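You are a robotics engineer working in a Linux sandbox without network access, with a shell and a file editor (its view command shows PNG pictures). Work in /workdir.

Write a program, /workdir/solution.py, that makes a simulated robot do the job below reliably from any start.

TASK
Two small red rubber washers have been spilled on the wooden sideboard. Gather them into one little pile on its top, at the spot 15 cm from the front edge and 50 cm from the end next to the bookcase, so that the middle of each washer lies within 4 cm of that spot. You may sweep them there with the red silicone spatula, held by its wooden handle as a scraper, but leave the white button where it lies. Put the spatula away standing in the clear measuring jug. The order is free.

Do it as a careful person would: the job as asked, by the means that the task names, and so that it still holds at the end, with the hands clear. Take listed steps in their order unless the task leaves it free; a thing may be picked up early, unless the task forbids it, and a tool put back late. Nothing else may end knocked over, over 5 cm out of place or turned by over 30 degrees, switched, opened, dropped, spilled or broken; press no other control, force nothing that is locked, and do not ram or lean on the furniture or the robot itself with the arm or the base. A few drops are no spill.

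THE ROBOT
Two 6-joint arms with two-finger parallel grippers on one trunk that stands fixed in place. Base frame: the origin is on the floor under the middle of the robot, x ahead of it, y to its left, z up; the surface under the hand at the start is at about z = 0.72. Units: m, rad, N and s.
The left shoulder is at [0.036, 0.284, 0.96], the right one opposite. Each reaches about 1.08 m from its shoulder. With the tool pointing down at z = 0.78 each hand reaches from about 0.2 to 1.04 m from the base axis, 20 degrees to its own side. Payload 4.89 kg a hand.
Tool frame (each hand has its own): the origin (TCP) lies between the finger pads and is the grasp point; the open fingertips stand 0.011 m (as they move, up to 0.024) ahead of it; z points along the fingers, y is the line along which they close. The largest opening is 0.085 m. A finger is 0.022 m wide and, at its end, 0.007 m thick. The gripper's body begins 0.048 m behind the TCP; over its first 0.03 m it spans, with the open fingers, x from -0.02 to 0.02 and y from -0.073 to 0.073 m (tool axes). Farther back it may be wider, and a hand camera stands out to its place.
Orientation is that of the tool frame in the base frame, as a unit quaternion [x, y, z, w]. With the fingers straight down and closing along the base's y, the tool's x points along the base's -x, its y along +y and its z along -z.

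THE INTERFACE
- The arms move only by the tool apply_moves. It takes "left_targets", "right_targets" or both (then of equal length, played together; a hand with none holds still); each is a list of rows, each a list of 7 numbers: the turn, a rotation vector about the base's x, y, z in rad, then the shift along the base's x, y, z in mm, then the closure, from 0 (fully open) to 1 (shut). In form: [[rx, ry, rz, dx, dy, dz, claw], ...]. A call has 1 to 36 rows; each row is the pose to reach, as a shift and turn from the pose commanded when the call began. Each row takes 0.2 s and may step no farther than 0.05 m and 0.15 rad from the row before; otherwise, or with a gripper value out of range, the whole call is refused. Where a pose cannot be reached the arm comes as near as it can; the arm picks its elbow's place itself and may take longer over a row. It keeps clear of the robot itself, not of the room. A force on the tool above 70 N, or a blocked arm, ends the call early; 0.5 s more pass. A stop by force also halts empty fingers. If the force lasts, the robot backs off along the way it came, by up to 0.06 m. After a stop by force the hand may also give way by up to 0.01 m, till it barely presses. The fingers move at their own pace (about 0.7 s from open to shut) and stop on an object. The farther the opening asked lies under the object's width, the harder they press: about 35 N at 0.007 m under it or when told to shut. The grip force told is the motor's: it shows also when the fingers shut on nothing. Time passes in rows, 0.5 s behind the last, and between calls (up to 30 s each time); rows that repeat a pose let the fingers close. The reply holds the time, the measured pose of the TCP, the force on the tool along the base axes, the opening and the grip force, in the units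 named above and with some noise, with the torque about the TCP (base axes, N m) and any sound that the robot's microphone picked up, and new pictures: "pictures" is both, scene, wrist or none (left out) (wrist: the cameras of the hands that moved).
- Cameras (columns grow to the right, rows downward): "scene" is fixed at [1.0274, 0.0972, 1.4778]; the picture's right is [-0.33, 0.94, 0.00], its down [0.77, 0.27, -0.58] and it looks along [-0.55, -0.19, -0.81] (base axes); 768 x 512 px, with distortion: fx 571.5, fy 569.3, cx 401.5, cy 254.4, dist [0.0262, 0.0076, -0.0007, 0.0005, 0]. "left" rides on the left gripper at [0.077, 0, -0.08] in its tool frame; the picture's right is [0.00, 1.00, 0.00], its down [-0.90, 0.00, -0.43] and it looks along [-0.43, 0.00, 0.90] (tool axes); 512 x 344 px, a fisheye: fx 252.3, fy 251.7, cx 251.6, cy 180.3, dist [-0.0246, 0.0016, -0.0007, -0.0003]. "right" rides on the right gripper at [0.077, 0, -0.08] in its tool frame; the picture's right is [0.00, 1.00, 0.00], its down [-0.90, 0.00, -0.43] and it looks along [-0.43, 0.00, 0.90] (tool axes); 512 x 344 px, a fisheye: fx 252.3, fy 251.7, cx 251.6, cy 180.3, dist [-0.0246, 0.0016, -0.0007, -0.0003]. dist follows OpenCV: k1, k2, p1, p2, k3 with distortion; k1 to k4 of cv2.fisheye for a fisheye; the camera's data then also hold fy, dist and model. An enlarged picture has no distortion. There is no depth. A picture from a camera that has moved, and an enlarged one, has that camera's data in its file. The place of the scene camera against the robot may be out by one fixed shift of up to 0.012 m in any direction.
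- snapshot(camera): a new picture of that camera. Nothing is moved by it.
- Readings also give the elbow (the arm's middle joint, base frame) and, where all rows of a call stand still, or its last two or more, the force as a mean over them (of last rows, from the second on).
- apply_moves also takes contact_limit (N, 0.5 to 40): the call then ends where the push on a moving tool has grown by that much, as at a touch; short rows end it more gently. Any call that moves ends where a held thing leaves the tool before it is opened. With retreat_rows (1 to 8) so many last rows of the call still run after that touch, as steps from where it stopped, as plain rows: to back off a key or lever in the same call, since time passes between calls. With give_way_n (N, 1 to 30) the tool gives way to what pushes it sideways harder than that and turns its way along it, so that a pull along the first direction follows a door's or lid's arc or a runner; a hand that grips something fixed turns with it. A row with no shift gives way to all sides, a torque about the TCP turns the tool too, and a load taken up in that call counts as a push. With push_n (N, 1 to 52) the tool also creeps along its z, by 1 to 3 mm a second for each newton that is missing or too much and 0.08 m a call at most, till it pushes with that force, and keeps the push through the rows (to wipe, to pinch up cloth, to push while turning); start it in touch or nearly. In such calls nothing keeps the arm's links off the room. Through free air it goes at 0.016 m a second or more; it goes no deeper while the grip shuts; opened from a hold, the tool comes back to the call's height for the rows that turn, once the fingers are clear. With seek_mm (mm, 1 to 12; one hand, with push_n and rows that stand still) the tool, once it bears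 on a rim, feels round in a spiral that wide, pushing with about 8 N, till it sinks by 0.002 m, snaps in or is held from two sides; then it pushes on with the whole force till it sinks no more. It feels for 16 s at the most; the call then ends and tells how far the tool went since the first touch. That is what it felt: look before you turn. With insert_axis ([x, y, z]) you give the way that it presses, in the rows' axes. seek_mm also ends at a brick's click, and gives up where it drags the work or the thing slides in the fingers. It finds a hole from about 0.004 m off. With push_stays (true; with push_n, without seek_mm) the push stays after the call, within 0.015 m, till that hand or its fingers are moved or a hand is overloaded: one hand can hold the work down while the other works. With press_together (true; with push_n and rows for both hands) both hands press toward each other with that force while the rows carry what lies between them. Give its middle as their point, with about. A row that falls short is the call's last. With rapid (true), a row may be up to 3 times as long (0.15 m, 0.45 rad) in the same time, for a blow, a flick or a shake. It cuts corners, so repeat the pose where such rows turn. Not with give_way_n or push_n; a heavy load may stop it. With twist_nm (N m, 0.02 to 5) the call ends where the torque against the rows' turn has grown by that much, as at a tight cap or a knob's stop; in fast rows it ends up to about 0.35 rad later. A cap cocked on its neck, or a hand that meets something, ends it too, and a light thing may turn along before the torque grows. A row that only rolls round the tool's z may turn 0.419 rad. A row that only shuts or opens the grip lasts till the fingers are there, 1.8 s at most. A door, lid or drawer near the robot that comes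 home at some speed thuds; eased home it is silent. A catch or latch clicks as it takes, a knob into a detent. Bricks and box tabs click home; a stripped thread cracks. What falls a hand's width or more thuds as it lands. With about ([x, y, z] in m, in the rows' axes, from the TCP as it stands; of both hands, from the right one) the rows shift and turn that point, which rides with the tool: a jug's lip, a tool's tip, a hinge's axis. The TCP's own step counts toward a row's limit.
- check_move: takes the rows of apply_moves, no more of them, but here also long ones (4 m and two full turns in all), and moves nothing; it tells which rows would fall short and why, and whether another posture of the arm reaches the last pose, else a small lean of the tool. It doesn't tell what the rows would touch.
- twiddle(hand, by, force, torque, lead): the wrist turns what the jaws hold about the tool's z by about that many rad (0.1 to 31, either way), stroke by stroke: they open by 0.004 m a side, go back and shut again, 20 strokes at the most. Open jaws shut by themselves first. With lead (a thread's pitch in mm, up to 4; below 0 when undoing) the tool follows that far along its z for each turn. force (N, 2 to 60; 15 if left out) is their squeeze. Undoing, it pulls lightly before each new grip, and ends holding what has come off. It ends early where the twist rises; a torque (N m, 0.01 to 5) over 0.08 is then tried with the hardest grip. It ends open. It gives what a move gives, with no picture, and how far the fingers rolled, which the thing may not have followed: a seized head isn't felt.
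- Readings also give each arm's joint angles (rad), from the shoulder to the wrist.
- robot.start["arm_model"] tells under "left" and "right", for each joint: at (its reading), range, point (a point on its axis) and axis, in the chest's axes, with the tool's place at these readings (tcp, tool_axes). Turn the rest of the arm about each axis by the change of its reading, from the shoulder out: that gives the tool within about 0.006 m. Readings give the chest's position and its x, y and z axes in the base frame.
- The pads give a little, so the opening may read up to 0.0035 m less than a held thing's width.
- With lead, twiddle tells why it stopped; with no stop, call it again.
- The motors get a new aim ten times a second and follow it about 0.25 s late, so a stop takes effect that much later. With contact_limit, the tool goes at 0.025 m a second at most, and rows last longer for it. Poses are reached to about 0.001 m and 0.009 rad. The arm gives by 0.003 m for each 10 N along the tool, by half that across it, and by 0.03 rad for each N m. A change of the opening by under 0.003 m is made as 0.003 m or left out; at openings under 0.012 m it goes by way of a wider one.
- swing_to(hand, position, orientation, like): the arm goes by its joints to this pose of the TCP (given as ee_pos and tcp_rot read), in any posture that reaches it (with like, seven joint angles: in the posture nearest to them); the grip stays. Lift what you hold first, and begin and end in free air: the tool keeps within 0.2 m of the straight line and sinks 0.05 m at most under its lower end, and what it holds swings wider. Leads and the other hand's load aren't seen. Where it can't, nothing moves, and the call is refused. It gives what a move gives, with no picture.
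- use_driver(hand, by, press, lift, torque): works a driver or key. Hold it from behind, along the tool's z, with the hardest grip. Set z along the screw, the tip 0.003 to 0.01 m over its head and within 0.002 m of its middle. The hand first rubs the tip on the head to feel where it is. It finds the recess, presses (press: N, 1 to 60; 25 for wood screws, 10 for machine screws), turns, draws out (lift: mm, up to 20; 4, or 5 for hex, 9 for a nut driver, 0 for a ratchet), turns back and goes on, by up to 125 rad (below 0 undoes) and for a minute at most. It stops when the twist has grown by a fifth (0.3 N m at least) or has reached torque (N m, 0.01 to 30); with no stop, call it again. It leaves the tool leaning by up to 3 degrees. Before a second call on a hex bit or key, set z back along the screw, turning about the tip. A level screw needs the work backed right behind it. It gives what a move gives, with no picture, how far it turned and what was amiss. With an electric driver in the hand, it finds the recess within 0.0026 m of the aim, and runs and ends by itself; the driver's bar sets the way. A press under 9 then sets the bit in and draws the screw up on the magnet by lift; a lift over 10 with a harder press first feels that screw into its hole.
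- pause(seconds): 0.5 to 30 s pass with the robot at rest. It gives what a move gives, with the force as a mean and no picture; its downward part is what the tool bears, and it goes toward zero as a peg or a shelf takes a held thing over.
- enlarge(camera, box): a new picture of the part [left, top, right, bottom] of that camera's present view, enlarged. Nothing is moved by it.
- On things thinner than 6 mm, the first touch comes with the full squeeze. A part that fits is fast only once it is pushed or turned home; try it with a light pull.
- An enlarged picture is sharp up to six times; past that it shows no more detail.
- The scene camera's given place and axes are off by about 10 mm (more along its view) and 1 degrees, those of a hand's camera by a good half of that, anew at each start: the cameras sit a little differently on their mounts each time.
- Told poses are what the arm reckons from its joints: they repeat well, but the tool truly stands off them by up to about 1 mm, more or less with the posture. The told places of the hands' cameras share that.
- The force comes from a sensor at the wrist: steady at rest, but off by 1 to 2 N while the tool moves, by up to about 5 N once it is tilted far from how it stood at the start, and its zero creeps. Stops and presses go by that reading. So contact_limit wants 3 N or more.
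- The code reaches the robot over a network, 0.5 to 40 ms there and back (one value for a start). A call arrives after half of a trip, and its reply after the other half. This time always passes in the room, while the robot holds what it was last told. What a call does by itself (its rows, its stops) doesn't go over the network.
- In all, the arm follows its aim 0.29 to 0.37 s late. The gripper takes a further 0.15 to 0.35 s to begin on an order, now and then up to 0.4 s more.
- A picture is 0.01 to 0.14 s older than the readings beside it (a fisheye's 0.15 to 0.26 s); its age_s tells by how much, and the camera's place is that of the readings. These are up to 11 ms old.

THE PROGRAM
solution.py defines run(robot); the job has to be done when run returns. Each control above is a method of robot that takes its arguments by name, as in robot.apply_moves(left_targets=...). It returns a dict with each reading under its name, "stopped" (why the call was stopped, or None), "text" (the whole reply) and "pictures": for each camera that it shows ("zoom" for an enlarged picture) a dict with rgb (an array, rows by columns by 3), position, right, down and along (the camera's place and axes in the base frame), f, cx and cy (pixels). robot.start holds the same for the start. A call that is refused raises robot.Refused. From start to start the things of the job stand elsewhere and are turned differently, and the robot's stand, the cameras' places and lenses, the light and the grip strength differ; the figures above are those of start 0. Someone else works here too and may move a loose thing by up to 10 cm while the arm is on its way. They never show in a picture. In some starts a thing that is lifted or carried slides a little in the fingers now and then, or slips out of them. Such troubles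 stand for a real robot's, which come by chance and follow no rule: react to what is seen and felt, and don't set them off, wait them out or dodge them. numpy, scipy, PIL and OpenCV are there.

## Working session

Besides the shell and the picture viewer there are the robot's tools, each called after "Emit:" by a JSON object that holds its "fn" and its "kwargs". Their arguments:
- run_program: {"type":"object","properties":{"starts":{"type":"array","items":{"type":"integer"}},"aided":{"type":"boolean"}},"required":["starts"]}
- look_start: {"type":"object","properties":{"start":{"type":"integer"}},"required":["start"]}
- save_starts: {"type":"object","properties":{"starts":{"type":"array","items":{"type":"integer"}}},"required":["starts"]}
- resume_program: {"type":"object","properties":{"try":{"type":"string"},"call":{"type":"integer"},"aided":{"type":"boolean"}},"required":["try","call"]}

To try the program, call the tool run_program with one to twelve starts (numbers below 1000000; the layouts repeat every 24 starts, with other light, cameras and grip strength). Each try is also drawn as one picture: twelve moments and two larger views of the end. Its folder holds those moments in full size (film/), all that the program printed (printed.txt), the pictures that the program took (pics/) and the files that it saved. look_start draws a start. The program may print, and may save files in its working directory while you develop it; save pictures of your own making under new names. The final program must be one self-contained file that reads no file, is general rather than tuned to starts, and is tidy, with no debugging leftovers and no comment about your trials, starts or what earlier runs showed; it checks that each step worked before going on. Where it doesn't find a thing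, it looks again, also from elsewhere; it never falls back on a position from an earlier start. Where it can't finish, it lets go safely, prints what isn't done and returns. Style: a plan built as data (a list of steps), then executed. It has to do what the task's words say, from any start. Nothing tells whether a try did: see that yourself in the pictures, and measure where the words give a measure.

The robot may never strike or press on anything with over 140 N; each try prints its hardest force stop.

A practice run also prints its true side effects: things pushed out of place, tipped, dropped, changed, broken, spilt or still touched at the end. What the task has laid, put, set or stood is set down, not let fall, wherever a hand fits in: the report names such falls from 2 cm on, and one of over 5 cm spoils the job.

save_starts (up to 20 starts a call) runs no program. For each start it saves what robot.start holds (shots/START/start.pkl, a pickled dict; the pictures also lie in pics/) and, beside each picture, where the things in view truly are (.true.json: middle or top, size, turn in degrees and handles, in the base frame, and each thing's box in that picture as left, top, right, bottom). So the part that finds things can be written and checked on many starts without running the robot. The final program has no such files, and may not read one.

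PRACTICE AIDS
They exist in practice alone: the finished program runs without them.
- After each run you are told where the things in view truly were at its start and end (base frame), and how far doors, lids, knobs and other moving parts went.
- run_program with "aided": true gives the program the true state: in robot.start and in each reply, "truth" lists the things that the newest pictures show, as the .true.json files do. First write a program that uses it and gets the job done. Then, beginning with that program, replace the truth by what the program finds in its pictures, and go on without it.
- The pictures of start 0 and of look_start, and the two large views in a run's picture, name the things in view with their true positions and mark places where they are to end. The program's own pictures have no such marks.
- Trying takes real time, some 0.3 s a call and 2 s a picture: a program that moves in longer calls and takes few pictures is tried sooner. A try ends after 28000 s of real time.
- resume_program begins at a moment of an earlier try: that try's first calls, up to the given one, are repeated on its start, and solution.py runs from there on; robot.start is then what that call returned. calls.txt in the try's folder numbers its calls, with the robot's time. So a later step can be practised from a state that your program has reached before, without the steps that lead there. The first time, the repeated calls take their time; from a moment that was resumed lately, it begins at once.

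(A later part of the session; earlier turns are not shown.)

```bash
cd /workdir && cat src/p1_geometry.py src/p3_motion.py
```

```text
"""Sweep two washers into a pile on the sideboard and stand the spatula in the measuring jug.

The hand cameras survey the top and are calibrated on what lies there. The spatula is laid with
its handle over the front edge, taken by the left hand, and used in short guarded pushes with a
look after each. Then it is leaned into the jug. Units are m, rad and N. Places on the sideboard
are (u, v, h): from the end by the bookcase, from the front edge, and above the top.
"""
import contextlib
import functools
import itertools
from collections import Counter, namedtuple

import cv2
import numpy as np
from scipy import ndimage
from scipy.optimize import least_squares
from scipy.sparse.csgraph import dijkstra
from scipy.spatial.distance import cdist
from scipy.spatial.transform import Rotation

UP = np.array([0.0, 0.0, 1.0])
HANDS = ('left', 'right')
CAMERAS = ('scene', *HANDS)

# The task and the room.
TOP_Z = 0.72
SPOT = (0.50, 0.15)
SPOT_RADIUS = 0.04
BOOKCASE_SIDE, BOOKCASE_FRONT = -0.07, 0.14
MOVED_AT_MOST = 0.15

# Shapes of the things. The spatula's frame has its origin at the middle of the blade's tip,
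# x out of the blade's face and z from the handle toward the tip.
WASHER_RADIUS, WASHER_HEIGHT = 0.012, 0.004
SPATULA_LENGTH, SPATULA_THICKNESS = 0.266, 0.013
BLADE_LENGTH, BLADE_MIDDLE, BLADE_HALF_WIDTH, HANDLE_HALF_WIDTH = 0.104, 0.049, 0.027, 0.0085
JUG_HEIGHT, JUG_RIM_RADIUS, JUG_FOOT_RADIUS, JUG_FLOOR, JUG_WATER = 0.145, 0.0585, 0.045, 0.004, 0.054
METRONOME_HEIGHT, METRONOME_HALF_FOOT, METRONOME_HALF_TOP = 0.21, 0.0565, 0.018

# The middle of the finger pads in the tool frame, with the fingers nearly shut.
PAD_MIDDLE = np.array([0.0, 0.0, 0.005])
FULL_OPENING, HANDLE_OPENING = 0.085, 0.046


class Setback(Exception):
    """A step did not work; the plan is taken up again from what is seen."""


# ---------------------------------------------------------------------------- geometry

def unit(vector):
    vector = np.asarray(vector, float)
    return vector / np.linalg.norm(vector, axis=-1, keepdims=True)


def heading(angle):
    """The level unit vector(s) at this angle from the base's x."""
    angle = np.asarray(angle, float)
    return np.stack([np.cos(angle), np.sin(angle), np.zeros_like(angle)], -1)


def azimuth(vector):
    return np.arctan2(vector[..., 1], vector[..., 0])


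def level(vector):
    return np.asarray(vector, float) * [1, 1, 0]


def gap(a, b):
    """Distance between places as seen from above."""
    return np.linalg.norm(level(np.subtract(a, b)), axis=-1)


def pose_of(origin, x, z):
    """4x4 pose(s) with this origin and z, whose x is as near to the given one as it can be."""
    origin, x, z = np.broadcast_arrays(origin, x, unit(z))
    y = unit(np.cross(z, x))
    pose = np.zeros(z.shape[:-1] + (4, 4))
    pose[..., :3, :] = np.stack([np.cross(y, z), y, z, origin], -1)
    pose[..., 3, 3] = 1
    return pose


def shifted(pose, shift):
    return pose_of(pose[..., :3, 3] + shift, pose[..., :3, 0], pose[..., :3, 2])


def carry(pose, points):
    """Points given in the pose's frame, in the frame that the pose is given in."""
    return points @ np.swapaxes(pose[..., :3, :3], -1, -2) + pose[..., None, :3, 3]


def turned(pose, angle):
    """The pose(s) turned about the vertical through their origin."""
    turn = pose_of(np.zeros(3), heading(angle), UP)[..., :3, :3] @ pose[..., :3, :3]
    return pose_of(pose[..., :3, 3], turn[..., 0], turn[..., 2])


def turn_between(a, b):
    trace = np.sum(a[..., :3, :3] * b[..., :3, :3], axis=(-1, -2))
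    return np.arccos(np.clip((trace - 1) / 2, -1, 1))


def effort(a, b):
    """How far apart two poses are, with a radian counted as 0.12 m."""
    return np.linalg.norm(a[..., :3, 3] - b[..., :3, 3], axis=-1) + 0.12 * turn_between(a, b)


def grid(*axes):
    """All combinations of the axes' values, one flat array for each axis."""
    return [values.ravel() for values in np.meshgrid(*axes, indexing='ij')]


def box_distance(points, low, high):
    """Distance from an axis-parallel box; below zero inside it."""
    out = np.maximum(np.subtract(low, points), np.subtract(points, high))
    return np.linalg.norm(np.maximum(out, 0), axis=-1) + np.minimum(out.max(-1), 0)


def column_distance(points, foot, radii, heights):
    """Distance from an upright round body with these radii at these two heights above its foot."""
    height = points[..., 2] - foot[2]
    aside = gap(points, foot) - np.interp(height, heights, radii)
    beyond = np.maximum(heights[0] - height, height - heights[1])
    return np.hypot(np.maximum(aside, 0), np.maximum(beyond, 0)) + np.minimum(np.maximum(aside, beyond), 0)


def cheapest_path(costs, is_free, patience=120):
    """The nodes after the first on the cheapest way to the last one that has only free legs, or None."""
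    is_free, costs = functools.cache(is_free), costs.copy()
    for _ in range(patience):
        totals, before = dijkstra(costs, indices=0, return_predecessors=True)
        if np.isinf(totals[-1]):
            break
        path = [len(costs) - 1]
        while path[0] != 0:
            path.insert(0, before[path[0]])
        blocked = next((leg for leg in zip(path, path[1:]) if not is_free(*leg)), None)
        if blocked is None:
            return path[1:]
        costs[blocked] = np.inf
    return None


class Sideboard:
    """The top's frame: its front corner by the bookcase, and its depth."""

    def __init__(self, corner, backward, depth):
        self.corner, self.depth = np.asarray(corner, float), depth
        self.axes = np.array([np.cross(UP, backward), backward, UP])
        self.along, self.backward = self.axes[:2]

    def at(self, u, v, h=0.0):
        return self.corner + np.stack(np.broadcast_arrays(u, v, h), -1) @ self.axes

    def local(self, points):
        return (np.asarray(points) - self.corner) @ self.axes.T

    def inset(self, points):
        """How far inside the top's edges the points lie."""
        u, v, _ = np.moveaxis(self.local(points), -1, 0)
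        return np.minimum(u, np.minimum(v, self.depth - v))


# ---------------------------------------------------------------------------- the robot's body

def fingertip(opening):
    """How far ahead of the TCP the fingertips stand at this opening."""
    return 0.0245 - 0.0135 * min(abs(opening) / FULL_OPENING, 1) ** 2.7


def gripper_balls(opening):
    """Balls (x, y, z, radius) in the tool frame that fill the gripper, its camera and the wrist."""
    half = opening / 2
    finger = [(half + 0.004, fingertip(opening) - 0.012, 0.012), (half + 0.005, -0.006, 0.012),
              (half + 0.014, -0.026, 0.017), (0.6 * half + 0.034, -0.046, 0.018),
              (0.25 * half + 0.040, -0.068, 0.020)]
    balls = [(0, side * y, z, radius) for y, z, radius in finger for side in (-1, 1)]
    balls += [(0, 0, -0.075, 0.032), (0, 0, -0.110, 0.040), (0, 0, -0.155, 0.042),
              (0, 0, -0.200, 0.044), (0, 0, -0.245, 0.050), (0, 0, -0.270, 0.046),
              (0.052, 0, -0.110, 0.016), (0.084, 0, -0.094, 0.026)]
    return np.array(balls)


def spatula_balls():
    """Balls (x, y, z, radius) in the spatula's frame that fill it."""
    blade = [(0, y, -s, 0.007) for s in (0.009, 0.032, 0.055, 0.078) for y in (-0.021, 0, 0.021)]
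    handle = [(0, 0, -s, 0.009) for s in np.linspace(0.1, SPATULA_LENGTH - 0.009, 9)]
    return np.array(blade + handle)


def placed(pose, balls):
    """Balls given in the pose's frame, in the frame that the pose is given in."""
    centres = carry(pose, balls[:, :3])
    return np.concatenate([centres, np.broadcast_to(balls[:, 3:], centres.shape[:-1] + (1,))], -1)


class Arm:
    """One arm's geometry, in the posture with the elbow up and the wrist behind the tool."""

    UPPER, FORE, OFFSET, WRIST, HAND = 0.425, 0.392, 0.134, 0.100, 0.242
    REACH, ROLL = (0.16, 0.808), 2.99
    BEAM = ((-0.10, -0.56, 0.745), (0.165, 0.56, 0.80))

    def __init__(self, name, start):
        self.base = np.add(start['chest position'], start['arm_model'][name]['point'][0])
        self.offset = -self.OFFSET if name == 'left' else self.OFFSET

    def _axes(self, position, z):
        """The wrist's crossing point, the shoulder's axis and the middle wrist joint's axis."""
        cross = position - self.HAND * z
        radius = np.maximum(gap(cross, self.base), self.OFFSET)
        outward = heading(azimuth(cross - self.base) - np.arcsin(self.offset / radius))
        shoulder_axis = np.cross(UP, outward)
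        return cross, shoulder_axis, unit(np.cross(z, shoulder_axis))

    def roll(self, pose):
        """The last joint's angle: zero with the camera toward the wrist."""
        z, x = pose[..., :3, 2], -pose[..., :3, 0]
        axis = self._axes(pose[..., :3, 3], z)[2]
        return np.arctan2(np.sum(np.cross(axis, x) * z, -1), np.sum(axis * x, -1))

    def _chain(self, pose):
        cross, shoulder_axis, axis = self._axes(pose[..., :3, 3], pose[..., :3, 2])
        middle = cross - self.WRIST * axis
        return middle, middle - self.offset * shoulder_axis, shoulder_axis

    def reaches(self, pose):
        _, wrist, shoulder_axis = self._chain(pose)
        span = np.linalg.norm(wrist - self.base, axis=-1)
        ahead = np.sum(np.cross(wrist - self.base, shoulder_axis) * UP, -1)
        sideways = np.abs(np.sum(pose[..., :3, 2] * shoulder_axis, -1))
        return ((span > self.REACH[0]) & (span < self.REACH[1]) & (ahead > 0.1)
                & (np.abs(self.roll(pose)) < self.ROLL) & (sideways < 0.9))

    def balls(self, pose, opening):
        """Balls that fill the gripper and, after those, the arm from the wrist to the shoulder."""
        middle, wrist, shoulder_axis = self._chain(pose)
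        span = np.linalg.norm(wrist - self.base, axis=-1, keepdims=True)
        toward = (wrist - self.base) / span
        along = np.minimum((self.UPPER ** 2 - self.FORE ** 2 + span ** 2) / (2 * span), self.UPPER)
        rise = np.sqrt(np.maximum(self.UPPER ** 2 - along ** 2, 0))
        elbow = self.base + along * toward + rise * np.cross(toward, shoulder_axis)
        aside = self.offset * shoulder_axis
        links = [(middle, 0.062), ((middle + wrist) / 2, 0.045), (wrist, 0.060)]
        links += [(wrist + part * (elbow - wrist), 0.05) for part in np.linspace(0.17, 0.83, 5)]
        links += [(elbow, 0.075)]
        links += [(elbow + aside + part * (self.base - elbow), 0.07) for part in np.linspace(0, 1, 6)]
        arm = np.stack([np.concatenate([centre, np.full_like(span, radius)], -1)
                        for centre, radius in links], -2)
        return np.concatenate([placed(pose, gripper_balls(opening)), arm], -2)

    def toil(self, start, end):
        """The length of the way between poses, with its turning counted by the time that it takes."""
        turning = np.maximum(turn_between(start, end), np.abs(self.roll(end) - self.roll(start)) - 0.5)
        return np.linalg.norm(end[..., :3, 3] - start[..., :3, 3], axis=-1) + 0.3 * turning

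    def between(self, start, end, parts, pivot):
        """Poses on a way that keeps the last joint in range. The pivot, a pose in the tool frame, goes straight."""
        def blend(first, last):
            return first + np.multiply.outer(parts, last - first)

        ends = np.stack([start, end])
        x, _, z, position = np.moveaxis(blend(*(ends @ pivot))[:, :3], -1, 0)
        if self.toil(start, end) > np.linalg.norm(end[:3, 3] - start[:3, 3]) + 0.1:
            roll = np.unwrap([self.roll(ends), self.roll(ends @ pivot)], axis=0)[1]
            roll, axis = blend(*roll)[:, None], self._axes(position, unit(z))[2]
            x = -axis * np.cos(roll) - np.cross(unit(z), axis) * np.sin(roll)
        return pose_of(position, x, z) @ np.linalg.inv(pivot)

    def way(self, start, end, pivot, shift, turn):
        """That way after its start, in equal steps of at most this shift and turn."""
        poses = self.between(start, end, np.linspace(0, 1, 13), pivot)
        shifts = np.linalg.norm(np.diff(poses[:, :3, 3], axis=0), axis=1)
        count = np.ceil(max(12 * shifts.max() / shift, 12 * turn_between(poses[1:], poses[:-1]).max() / turn, 1))
        return self.between(start, end, np.arange(1, count + 1) / count, pivot)

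    def parked(self):
        """High up in front of the shoulder, where the camera overlooks the room."""
        return pose_of(self.base + [0.35, self.offset, 0.42], [-1, 0, 0], -UP)


# ---------------------------------------------------------------------------- moving among the things

class Room:
    """What is known of the sideboard and of the things on it. The washers are named 0 and 1."""

    MARGINS = {'sideboard': 0.0, 'spatula': 0.002, 'button': 0.005, 0: 0.002, 1: 0.002}

    def __init__(self):
        self.board = self.button = self.metronome = self.jug = self.jug_handle = self.spatula = None
        self.washers = {}
        self.missing = {0, 1, 'spatula', 'jug'}
        self.surveyed = self.stowed = False

    @property
    def spot(self):
        return self.board.at(*SPOT)

    def distances(self, points):
        """For each obstacle by name, how far the points are from it."""
        local, depth = self.board.local(points), self.board.depth
        found = {'trunk': box_distance(points, *Arm.BEAM), 'wall': depth + 0.005 - local[..., 1]}
        if not self.surveyed:
            found['unseen'] = box_distance(local, (-2, 0, -1), (2, depth, 0.24))
            return found
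        found['sideboard'] = np.minimum(box_distance(local, (0, 0, -1), (2, depth, 0)),
                                        box_distance(local, (0, -0.04, -1), (2, 0, -0.07)))
        found['bookcase'] = box_distance(local, (-2, BOOKCASE_FRONT, -1), (BOOKCASE_SIDE, 2, 2))
        for name, place in [*self.washers.items(), ('button', self.button)]:
            if place is not None:
                found[name] = column_distance(points, place, (WASHER_RADIUS,) * 2, (-1, WASHER_HEIGHT / 2))
        if self.metronome is not None:
            found['metronome'] = self._from_metronome(local - self.board.local(self.metronome))
        if self.jug is not None:
            found['jug'] = self._from_jug(points)
        if self.stowed:
            found['spatula'] = column_distance(points, self.jug, (0.05, 0.11), (JUG_HEIGHT, SPATULA_LENGTH))
        elif self.spatula is not None:
            inside = (points - self.spatula[:3, 3]) @ self.spatula[:3, :3]
            half = SPATULA_THICKNESS / 2
            found['spatula'] = np.minimum(*(
                box_distance(inside, (-half, -width, -length), (half, width, 0)) for width, length in
                ((BLADE_HALF_WIDTH, BLADE_LENGTH), (HANDLE_HALF_WIDTH, SPATULA_LENGTH))))
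        return found

    @staticmethod
    def _from_metronome(local):
        """The tapered case, with the rod and its catch in front and the key at the side."""
        half = np.interp(local[..., 2], (0, METRONOME_HEIGHT), (METRONOME_HALF_FOOT, METRONOME_HALF_TOP))
        high = np.stack([half, half, np.full_like(half, METRONOME_HEIGHT)], -1)
        return np.min([box_distance(local, -high, high),
                       box_distance(local, (-0.015, -0.068, 0.05), (0.015, 0, 0.20)),
                       box_distance(local, (-0.020, -0.087, 0.05), (0.020, 0, 0.075)),
                       box_distance(local, (-0.085, -0.015, 0.015), (0, 0.015, 0.045))], 0)

    def _from_jug(self, points):
        """The body with its spout and handle; a handle that wasn't made out may be on any side."""
        body = column_distance(points, self.jug, (JUG_FOOT_RADIUS, JUG_RIM_RADIUS + 0.002), (0, JUG_HEIGHT))
        if self.jug_handle is None:
            return np.minimum(body, column_distance(points, self.jug, (0.107, 0.107), (0.035, JUG_HEIGHT)))
        inside = (points - self.jug) @ pose_of(self.jug, heading(self.jug_handle), UP)[:3, :3]
        return np.min([body, box_distance(inside, (0, -0.014, 0.035), (0.107, 0.014, 0.135)),
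                       box_distance(inside, (-0.072, -0.014, 0.12), (0, 0.014, JUG_HEIGHT))], 0)

    def clearances(self, balls, ignore=()):
        """The room that sets of balls leave beyond each obstacle's margin, along a new last axis."""
        return np.stack([(distance - balls[..., 3]).min(-1) - self.MARGINS.get(name, 0.012)
                         for name, distance in self.distances(balls[..., :3]).items()
                         if name not in ignore], -1)

    def exposure(self, spatulas):
        """How badly the spatula would fall from these poses: from high up, over an edge or on the metronome."""
        tip, axis = spatulas[..., :3, 3], spatulas[..., :3, 2]
        height = np.minimum(tip, tip - SPATULA_LENGTH * axis)[..., 2] - TOP_Z
        leaning = -unit(level(axis + 0.01 * spatulas[..., :3, 0]))
        fallen = level(tip[..., None, :] + np.linspace(0, SPATULA_LENGTH, 9)[:, None] * leaning[..., None, :])
        exposure = 10 * np.maximum(height, 0) + np.clip(1 - self.board.inset(fallen[..., 3, :]) / 0.06, 0, 2)
        if self.metronome is not None:
            local = self.board.local(fallen) - self.board.local(level(self.metronome)) + 0.06 * UP
            exposure += np.clip(1.5 - self._from_metronome(local).min(-1) / 0.02, 0, 1.5)
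        return exposure


class Hand:
    """One arm with its gripper. While it holds the spatula, hold is the spatula's pose in the tool frame."""

    def __init__(self, name, job):
        self.name, self.job, self.arm = name, job, Arm(name, job.readings)
        self.opening, self.hold = FULL_OPENING, None
        picture = job.readings['pictures'][name]
        self.camera = np.linalg.inv(self.pose) @ pose_of(picture['position'], picture['right'], picture['along'])

    def reading(self, name):
        return np.array(self.job.readings[f'{self.name}_{name}'])

    @property
    def pose(self):
        axes = Rotation.from_quat(self.reading('tcp_rot')).as_matrix()
        return pose_of(self.reading('ee_pos'), axes[:, 0], axes[:, 2])

    @property
    def tip(self):
        """Where the held spatula's tip is."""
        return (self.pose @ self.hold)[:3, 3]

    @property
    def pivot(self):
        """What goes straight in a move, in the tool frame: the scraper's tip, or else the TCP."""
        return self.hold if self.holds_as_scraper() else np.eye(4)

    @property
    def other(self):
        return next(hand for hand in self.job.hands if hand is not self)

    def balls(self, poses, **state):
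        """Balls that fill the arm and its load at these poses; the state may give another opening or hold."""
        hold = state.get('hold', self.hold)
        balls = self.arm.balls(poses, state.get('opening', self.reading('grip_width')))
        return balls if hold is None else np.concatenate([balls, placed(poses @ hold, spatula_balls())], -2)

    def clearances(self, poses, ignore=(), **state):
        """The room left to each obstacle and to the other, parked arm, along a new last axis."""
        balls, other = self.balls(poses, **state), self.other.arm.balls(self.other.arm.parked(), FULL_OPENING)
        apart = (cdist(balls[..., :3].reshape(-1, 3), other[:, :3]) - other[:, 3]).min(1)
        apart = (apart.reshape(balls.shape[:-1]) - balls[..., 3]).min(-1, keepdims=True)
        return np.concatenate([self.job.room.clearances(balls, ignore), apart - 0.03], -1)

    def room_left(self, poses, ignore=(), **state):
        """The least clearance at each pose; minus infinity where the pose is out of reach."""
        left = np.where(self.arm.reaches(poses), 0.0, -np.inf)
        within = np.isfinite(left)
        if within.any():
            left[within] = self.clearances(poses[within], ignore, **state).min(-1)
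        return left

    def exposure(self, poses, **state):
        hold = state.get('hold', self.hold)
        return np.zeros(poses.shape[:-2]) if hold is None else self.job.room.exposure(poses @ hold)

    def route(self, start, end, ignore=(), **state):
        """Waypoints of a short way with room to spare, or None. A load is kept low over the top."""
        def round_about(pose):
            inward, (along, backward, _) = unit(level(self.arm.base - pose[:3, 3])), self.job.room.board.axes
            shifts = [up * (UP + share * inward) for up in (0.03, 0.08, 0.16, 0.26) for share in (0, 0.6)]
            shifts += [up * UP + 0.06 * side for up in (0, 0.16) for side in (along, -along, backward, -backward)]
            return shifted(pose, np.array([*shifts, 0.12 * inward, -0.08 * pose[:3, 2]]))

        def is_free(poses, least):
            return (np.all(self.arm.reaches(poses) | (effort(poses, start) < 0.015))
                    and np.all(self.clearances(poses, ignore, **state) >= least))

        _, y, _, origin = (start @ self.pivot)[:3].T
        upright = pose_of(origin, np.cross(UP, y), -UP) @ np.linalg.inv(self.pivot)
        stops = [upright, *self.arm.between(start, end, (0, 0.5, 1), self.pivot)]
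        stops = np.concatenate([[upright], *map(round_about, stops)])
        at_ends = self.clearances(np.stack([start, end]), ignore, **state).min(0) - 0.003
        for spare in (0.014, 0.004):
            least = np.minimum(at_ends, spare)
            free = self.arm.reaches(stops) & np.all(self.clearances(stops, ignore, **state) >= least, -1)
            nodes = np.concatenate([[start], stops[free], [end]])
            toll = 1 + self.exposure(nodes, **state)
            costs = 0.05 + self.arm.toil(nodes[:, None], nodes) * (toll[:, None] + toll) / 2
            path = cheapest_path(costs, lambda a, b, nodes=nodes, least=least: is_free(
                self.arm.way(nodes[a], nodes[b], self.pivot, 0.012, 0.05), least))
            if path is not None:
                return nodes[path]
        return None

    def move(self, waypoints, step=0.04, limit=None):
        """Go straight from waypoint to waypoint; with a force limit, tell whether a touch ended it."""
        waypoints, rows = np.reshape(waypoints, (-1, 4, 4)), []
        for start, end, shift in zip([self.pose, *waypoints], waypoints, np.broadcast_to(step, len(waypoints))):
            rows += [*self.arm.way(start, end, self.pivot, shift, 0.13), end]
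        rows = np.array(rows + rows[-1:])
        while len(rows):
            count = np.argmax(np.append(turn_between(rows[:36], self.pose) > 2.8, True))
            part, rows = rows[:count], rows[count:]
            turns = Rotation.from_matrix(part[:, :3, :3] @ self.pose[:3, :3].T).as_rotvec()
            shifts = 1000 * (part[:, :3, 3] - self.pose[:3, 3])
            stopped = self._play(np.hstack([turns, shifts]), **({'contact_limit': limit} if limit else {}))
            if self.hold is not None and not self.pinches():
                self.hold = None
                self.job.room.missing.add('spatula')
                raise Setback('the spatula slipped out of the fingers')
            if stopped and limit:
                return True
            if stopped or effort(self.pose, part[-1]) > 0.012:
                raise Setback(f'the {self.name} arm did not get through: {stopped}')
        return False

    def travel(self, poses):
        """Travel to this pose, or to the first of these poses that a way leads to."""
        self.other.park()
        self._find_way(poses)

    def _find_way(self, poses):
        for pose in np.reshape(poses, (-1, 4, 4))[:8]:
            if effort(self.pose, pose) < 0.002:
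                return
            waypoints = self.route(self.pose, pose)
            if waypoints is not None:
                self.move(waypoints)
                return
        raise Setback(f'there is no free way for the {self.name} arm')

    def park(self):
        if not self.is_parked():
            self._find_way(self.arm.parked())

    def is_parked(self):
        return effort(self.pose, self.arm.parked()) < 0.01

    def open_to(self, opening):
        if opening != self.opening:
            self.opening = opening
            self._play(np.zeros((2, 6)))

    def pinches(self):
        """Whether the fingers stand as far apart as the handle is wide."""
        return abs(self.reading('grip_width') - 2 * HANDLE_HALF_WIDTH) < 0.007

    def holds_as_scraper(self):
        """Whether it has the handle near its end and nearly in line, with enough of it between the pads."""
        return (self.hold is not None and self.hold[2, 2] > np.cos(np.radians(44)) and self.hold[0, 0] > 0
                and 0.195 < held_length(self.hold) < SPATULA_LENGTH - 0.014)

    def _play(self, rows, **options):
        rows = np.column_stack([rows, np.full(len(rows), 1 - self.opening / FULL_OPENING)]).tolist()
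        return self.job.call('apply_moves', **{f'{self.name}_targets': rows}, **options)['stopped']
```

```bash
cd /workdir && cat src/p4_looking.py src/p5_spatula.py
```

```text
# ---------------------------------------------------------------------------- looking

class Job:
    """The robot, its latest readings, and what it has seen."""

    def __init__(self, robot):
        self.robot, self.readings, self.room = robot, dict(robot.start), Room()
        self.left, self.right = self.hands = [Hand(name, self) for name in HANDS]
        self.errors = {camera: np.zeros(6) for camera in CAMERAS}
        self.first_views = [self.view(*shot) for shot in robot.start['pictures'].items()]
        self.rounds, self.stalls = Counter(), Counter()

    def call(self, control, **arguments):
        try:
            reply = getattr(self.robot, control)(**arguments)
        except self.robot.Refused as refusal:
            raise Setback(f'a call was refused: {refusal}') from refusal
        self.readings.update(reply)
        return reply

    def view(self, camera, picture=None):
        picture = picture or self.call('snapshot', camera=camera)['pictures'][camera]
        body = np.vstack([hand.arm.balls(hand.pose, hand.reading('grip_width')) for hand in self.hands])
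        return View(camera, picture, self.errors, body)

    def look(self, hand):
        """Take pictures with this hand's camera and the scene camera; gives the names of what is seen."""
        views = [self.view(hand.name), self.view('scene')]
        if hand.holds_as_scraper():
            hold = find_hold(views[0], hand.pose, held_length(hand.hold))
            hand.hold = hand.hold if hold is None else hold
        return self.note(views)

    def look_at(self, hand, points, through=()):
        """Bring the hand's camera to another place, where it has these points in clear view, and look."""
        points = np.reshape(points, (-1, 3))
        bearings = np.radians(np.arange(0, 360, 30))
        turns = np.concatenate([turned(hand.pose, bearings), pose_of(UP, heading(bearings), -UP)])
        right, down, distance = grid((-0.4, 0, 0.4), (-0.55, -0.2, 0.1), (0.25, 0.32, 0.4, 0.5))
        sights = carry(hand.camera, distance[:, None] * unit(np.column_stack([right, down, 1 + 0 * down])))
        nudges = np.column_stack(grid((-0.06, 0, 0.06), (-0.06, 0, 0.06), (0, 0.04, 0.08)))
        poses = shifted(turns[:, None], points.mean(0) - carry(turns, sights)).reshape(-1, 4, 4)
        poses = np.concatenate([shifted(hand.pose, nudges), poses])
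        poses = poses[(hand.room_left(poses) > 0.012) & (effort(poses, hand.pose) > 0.03)]
        poses = poses[self._in_view(hand, poses, points, through)]
        sight = (poses @ hand.camera)[:, :3, 3] - points.mean(0)
        coarseness = np.sum(sight ** 2, -1) / sight[:, 2]
        hand.travel(poses[np.argsort(hand.arm.toil(hand.pose, poses) + coarseness + 0.1 * hand.exposure(poses))])
        return self.look(hand)

    def _in_view(self, hand, poses, points, through):
        """For each pose, whether the camera sees all the points from above, with nothing between."""
        cameras = poses @ hand.camera
        x, y, z = np.moveaxis(carry(np.linalg.inv(cameras), points), -1, 0)
        sights = points - cameras[:, None, :3, 3]
        good = (np.abs(x) < z) & (np.abs(y) < 0.66 * z) & (unit(sights)[..., 2] < -0.6)
        body = hand.balls(poses)[:, None]
        offsets = body[..., :3] - cameras[:, None, None, :3, 3]
        part = np.clip(np.sum(offsets * sights[:, :, None], -1) / np.sum(sights ** 2, -1)[..., None], 0, 1)
        passing = np.linalg.norm(offsets - part[..., None] * sights[:, :, None], axis=-1)
        own = np.linalg.norm(offsets, axis=-1) < body[..., 3] + 0.02
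        good &= np.all(own | (passing > 1.2 * body[..., 3] + 0.018 * part), -1)
        rays = points[:, None] - np.linspace(0.06, 0.9, 15)[:, None] * sights[:, :, None]
        for name, distance in self.room.distances(rays).items():
            if name in {'jug', 'metronome', 'bookcase', 'trunk'} - set(through):
                good &= distance.min(-1) > 0.008
        return good.all(-1)

    def note(self, views):
        """Bring the places of the things up to date; gives the names of what these views show."""
        room = self.room
        seen = self._note_washers(views) | self._note_jug(views)
        if all(hand.hold is None for hand in self.hands):
            seen |= self._note_spatula(views)
        room.metronome = self._place_of(views, metronome_solid(room.board), room.metronome)[0]
        whites = [(view, place) for view in views for place in find_discs(view, room.board, WHITE)]
        for (_, place), *others in cluster(whites, 0.012):
            if others and (room.button is None or gap(place, room.button) < MOVED_AT_MOST):
                room.button = place
                break
        room.missing -= seen
        return seen

    def _note_washers(self, views):
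        room = self.room
        reds = [(view, place) for view in views for place in find_discs(view, room.board, RED)]
        sightings = [group[0] for group in cluster(reds, 0.014)][:6]

        def misfit(name, sighting):
            if sighting is None:
                return MOVED_AT_MOST
            distance = gap(sighting[1], room.washers[name]) if name in room.washers else 0
            return min(distance, 0.9 * MOVED_AT_MOST) if name in room.missing else distance

        pair = min(itertools.permutations(sightings + [None, None], 2),
                   key=lambda pair: misfit(0, pair[0]) + misfit(1, pair[1]))
        seen = {name: sighting for name, sighting in enumerate(pair) if sighting is not None}
        for name, (view, place) in seen.items():
            if name in room.missing or view.grain(place) < 0.0022 or gap(place, room.washers[name]) > 0.008:
                room.washers[name] = place
        return set(seen)

    def _place_of(self, views, solid, last, anywhere=False):
        """Where a solid thing stands now, and whether the views show it."""
        place, match = (None, 0) if last is None else fit_solid(views, solid, last)
        if match < 0.55:
            other, other_match = find_solid(views, self.room.board, solid, None if anywhere else last)
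            if other_match > match + 0.08:
                place, match = other, other_match
        return (place, True) if match > 0.42 else (last, False)

    def _note_jug(self, views):
        room, last = self.room, self.room.jug
        room.jug, seen = self._place_of(views, jug_solid(), last, 'jug' in room.missing)
        if seen and (room.jug_handle is None or gap(room.jug, last) > 0.015):
            room.jug_handle = find_jug_handle(views, room.jug)
        return {'jug'} if seen else set()

    def _note_spatula(self, views):
        room = self.room
        if room.jug is not None:
            reds = np.array([red_in_jug(view, room.board, room.jug) for view in views])
            if np.sum(reds > 0.25) > 1 and not np.any(reds < 0.25):
                room.stowed = True
                return {'spatula'}
        pose = find_spatula(views, room.board, room.spatula)
        if pose is None:
            return set()
        room.spatula, room.stowed = pose, False
        return {'spatula'}

    def expect(self, name, seen, what):
        """Have a thing searched for unless it was seen."""
        if name not in seen:
            self.room.missing.add(name)
            raise Setback(f'{what} is not where it was')


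# Places for the left hand over the top, as u, v and the angle by which its camera looks toward the end.
OUTLOOKS = ((0.85, 0.08, 0.0), (0.70, 0.10, 1.2), (0.48, 0.00, 0.0), (0.42, 0.08, -1.2), (0.28, 0.00, 0.4))


def go_to_outlook(job, number):
    """Bring the left hand to an outlook; each time round, they lie a little elsewhere."""
    board, hand = job.room.board, job.left
    lap, index = divmod(number, len(OUTLOOKS))
    u, v, angle = np.add(OUTLOOKS[index], np.sin(2.0 * lap) * np.array([0.06, 0.04, 0.5]))
    pose = pose_of(board.at(u, v, 0.33), -heading(azimuth(board.backward) - angle), -UP)
    inward, up = grid(np.arange(0, 0.3, 0.02), (0, 0.04, 0.08, 0.12))
    shifts = inward[:, None] * unit(level(hand.arm.base - pose[:3, 3])) + up[:, None] * UP
    poses = shifted(pose, shifts[np.argsort(inward + up)])
    hand.travel(poses[hand.room_left(poses) > 0.025])


def survey(job):
    """Raise both hands, look over the top from several sides, and measure it."""
    room = job.room
    for hand in (job.right, job.left):
        if not hand.is_parked():
            hand.move([shifted(hand.pose, max(TOP_Z + 0.38 - hand.pose[2, 3], 0) * UP), hand.arm.parked()])
    views = [job.view(camera) for camera in CAMERAS]
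    room.board = rough_sideboard(job.first_views + views)
    room.board = find_end(job.first_views + views, room.board)
    for index in range(len(OUTLOOKS)):
        go_to_outlook(job, (job.rounds[survey] - 1) * len(OUTLOOKS) + index)
        views.append(job.view('left'))
    calibrate(views, room.board, job.errors)
    room.board = fit_edges(views, find_end(views, room.board))
    job.note(views)
    room.surveyed = True


def search(job):
    """Look for what is missing from another side, with the hands free."""
    if holder(job):
        put_down(job)
    go_to_outlook(job, job.rounds[search] + 1)
    job.look(job.left)


# ---------------------------------------------------------------------------- handling the spatula

# To sweep, the left hand pinches the handle near its end, nearly in line with it. The fingers get
# round the handle like that where it stands out over the front edge.
SCRAPER_ANGLE, SCRAPER_LENGTHS, OVERHANG = np.radians(27), (0.222, 0.229, 0.236), 0.042
HOVER = 0.035

Grip = namedtuple('Grip', 'hand hold twist cost', defaults=(np.eye(4), 0))
Grip.__doc__ = """A way to take the spatula. Where the fingers come down askew, they turn it by twist."""


def scraper_grips(job):
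    return [Grip(job.left, hold_of(SCRAPER_ANGLE, length)) for length in SCRAPER_LENGTHS]


def carrying_grips(job):
    """Ways to pinch the handle where it lies on the top, with the fingertips just clear of that."""
    angles = np.radians([30, 45, 60, 75, 90, 105, 120, 135, -60, -75, -90, -105, -120, -135, -150])
    grips = []
    for hand, angle, length in itertools.product(job.hands, angles, (0.122, 0.145, 0.17, 0.2, 0.23)):
        hold = hold_of(angle, length)
        face = np.sign(angle) * hold[:3, 0]
        upright, leaning = abs(np.sin(angle)), abs(np.cos(angle))
        reach = (fingertip(2 * HANDLE_HALF_WIDTH) - PAD_MIDDLE[2]) * upright + 0.011 * leaning
        rise = reach + 0.001 - SPATULA_THICKNESS / 2
        cost = 3 * length + 0.5 * leaning ** 2 + (0.3 if hand is job.right else 0)
        grips.append(Grip(hand, pose_of(hold[:3, 3] - rise * face, face, hold[:3, 2]), cost=cost))
    return grips


def grip_room(grip, spatulas):
    """The room left for taking or laying the spatula at these poses with this grip."""
    tools = np.reshape(spatulas, (-1, 4, 4)) @ np.linalg.inv(grip.hold)
    left = grip.hand.room_left(tools, ('spatula',), opening=HANDLE_OPENING, hold=None)
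    return np.where(grip.hand.arm.reaches(shifted(tools, HOVER * UP)), left, -np.inf)


def lies_clear(room, spatulas):
    """For each of these poses, whether the spatula lies clear of everything else there."""
    return room.clearances(placed(spatulas, spatula_balls()), ('spatula', 'sideboard')).min(-1) > 0.012


def fitted(room, grip):
    """The grip with the least twist at which it can take the spatula where that lies, or None."""
    angles = np.radians([0, 11, -11, 22, -22])
    axes = np.column_stack([0 * angles, np.sin(angles), np.cos(angles)])
    twists = pose_of((grip.hold[:3, 3] @ grip.hold[:3, 2]) * (axes - [0, 0, 1]), [1, 0, 0], axes)
    spatulas = room.spatula @ twists
    fits = (grip_room(grip, spatulas) > 0.002) & (lies_clear(room, spatulas) | (angles == 0))
    best = np.argmax(fits)
    return grip._replace(twist=twists[best], cost=grip.cost + 3 * abs(angles[best])) if fits[best] else None


def places_at_edge(job):
    """Poses with the handle out over the front edge, where the left hand can take it for sweeping."""
    board, grip = job.room.board, scraper_grips(job)[0]
    u, slant = grid(np.arange(0.2, 1.0, 0.025), np.radians(np.arange(-45, 46, 9)))
    angle = azimuth(board.backward) + slant
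    places = lying(board.at(u, -OVERHANG) + (SCRAPER_LENGTHS[0] - BLADE_MIDDLE) * heading(angle), angle)
    places = places[lies_clear(job.room, places)]
    left = np.min([grip_room(grip, turned(places, slack)) for slack in (-0.04, 0, 0.04)], 0)
    roll = job.left.arm.roll(places @ np.linalg.inv(grip.hold))
    return places[(left > 0.004) & (np.abs(roll) < Arm.ROLL - 0.1)]


def places_on_top(room):
    """Poses with all of the spatula on the top."""
    u, v, angle = grid(np.arange(0.3, 0.95, 0.06), (0.05, 0.11, 0.17, 0.23), np.radians(np.arange(0, 360, 20)))
    places = lying(room.board.at(u, v), angle)
    ends = carry(places, np.array([[0, 0, 0], [0, 0, -SPATULA_LENGTH]]))
    return places[(room.board.inset(ends).min(-1) > 0.02) & lies_clear(room, places)]


def plan_carry(job):
    """A grip and a place to carry the spatula to: the front edge, or a stop on the way there."""
    room, grips, edge = job.room, carrying_grips(job), places_at_edge(job)
    now = [grip for grip in (fitted(room, grip) for grip in grips) if grip is not None]

    def costs(some_grips, places):
        return np.array([np.where(grip_room(grip, places) > 0, grip.cost, np.inf)
                         for grip in some_grips]).reshape(len(some_grips), len(places))

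    def first_feasible(places, onward):
        total = costs(now, places) + onward + effort(places, room.spatula)
        for flat in np.argsort(total, axis=None)[:min(np.isfinite(total).sum(), 12)]:
            grip, place = now[flat // len(places)], places[flat % len(places)]
            start, end = shifted(np.stack([room.spatula @ grip.twist, place]) @ np.linalg.inv(grip.hold), HOVER * UP)
            if grip.hand.route(start, end, ('spatula',), hold=grip.hold, opening=2 * HANDLE_HALF_WIDTH) is not None:
                return grip, place
        return None

    slant = np.arccos(np.clip(edge[:, :3, 2] @ room.board.backward, -1, 1))
    plan = first_feasible(edge, 0.4 * slant)
    if plan is None:
        stops = places_on_top(room)
        onward = [grip for grip, row in zip(grips, costs(grips, edge)) if np.isfinite(row).any()]
        plan = first_feasible(stops, costs(onward, stops).min(0, initial=np.inf))
    if plan is None:
        raise Setback('no way was found to bring the spatula to the front edge')
    return plan


def pick_up(job, grip):
    """Take the spatula with this grip; tells False where a look from close by shows it elsewhere."""
    room, hand, expected = job.room, grip.hand, job.room.spatula
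    to_tool = grip.twist @ np.linalg.inv(grip.hold)
    hand.open_to(HANDLE_OPENING + 0.025 * abs(grip.twist[1, 2]))
    heights = shifted(expected @ to_tool, np.array([0.1, 0.07, HOVER])[:, None] * UP)
    hand.travel(heights[hand.room_left(heights) > 0])
    job.expect('spatula', job.look(hand), 'the spatula')
    if effort(room.spatula, expected) > 0.02 or grip_room(grip, room.spatula @ grip.twist)[0] < -0.004:
        return False
    tool = room.spatula @ to_tool
    hand.move(shifted(tool, 0.03 * UP))
    if hand.move(tool, 0.004, limit=5) and effort(hand.pose, tool) > 0.003:
        raise Setback('the fingers met something on the way to the spatula')
    hand.open_to(0)
    if not hand.pinches():
        raise Setback('the fingers missed the spatula')
    hand.hold, room.spatula = grip.hold, None
    hand.move(shifted(hand.pose, HOVER * UP), 0.015)
    return True


def lay_down(job, hand, places):
    """Lay the spatula at the first of these places that the hand gets to, and look at it."""
    hand.travel(shifted(np.reshape(places, (-1, 4, 4)) @ np.linalg.inv(hand.hold), HOVER * UP))
    above = hand.pose
    hand.move(shifted(above, np.array([0.01 - HOVER, -HOVER])[:, None] * UP), (0.005, 0.0025), limit=6)
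    spatula, hand.hold = hand.pose @ hand.hold, None
    job.room.spatula = lying(spatula[:3, 3] - BLADE_MIDDLE * spatula[:3, 2], azimuth(spatula[:3, 2]))
    hand.open_to(HANDLE_OPENING)
    hand.move(shifted(above, 0.01 * UP), 0.015)
    ends = carry(job.room.spatula, np.array([[0, 0, 0], [0, 0, -0.15]]))
    job.expect('spatula', job.look_at(hand, ends), 'the spatula')


def holder(job):
    return next((hand for hand in job.hands if hand.hold is not None), None)


def put_down(job):
    """Lay the spatula at the front edge or, failing that, handle last wherever the top is bare."""
    hand, choices = holder(job), []
    for places, slope in ((places_at_edge(job), 0), (places_on_top(job.room), 0.07)):
        places = pose_of(places[:, :3, 3], UP, places[:, :3, 2] - slope * UP)
        places = places[grip_room(Grip(hand, hand.hold), places) > 0]
        choices.extend(places[np.argsort(hand.arm.toil(hand.pose, places @ np.linalg.inv(hand.hold)))[:4]])
    lay_down(job, hand, choices)


def take_spatula(job):
    """Take the spatula for sweeping or, where it doesn't lie right for that, lay it better."""
    if holder(job):
        put_down(job)
        return
    for grip in scraper_grips(job):
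        if grip_room(grip, job.room.spatula)[0] > 0.002:
            pick_up(job, grip)
            return
    grip, place = plan_carry(job)
    if pick_up(job, grip):
        lay_down(job, grip.hand, place)
```

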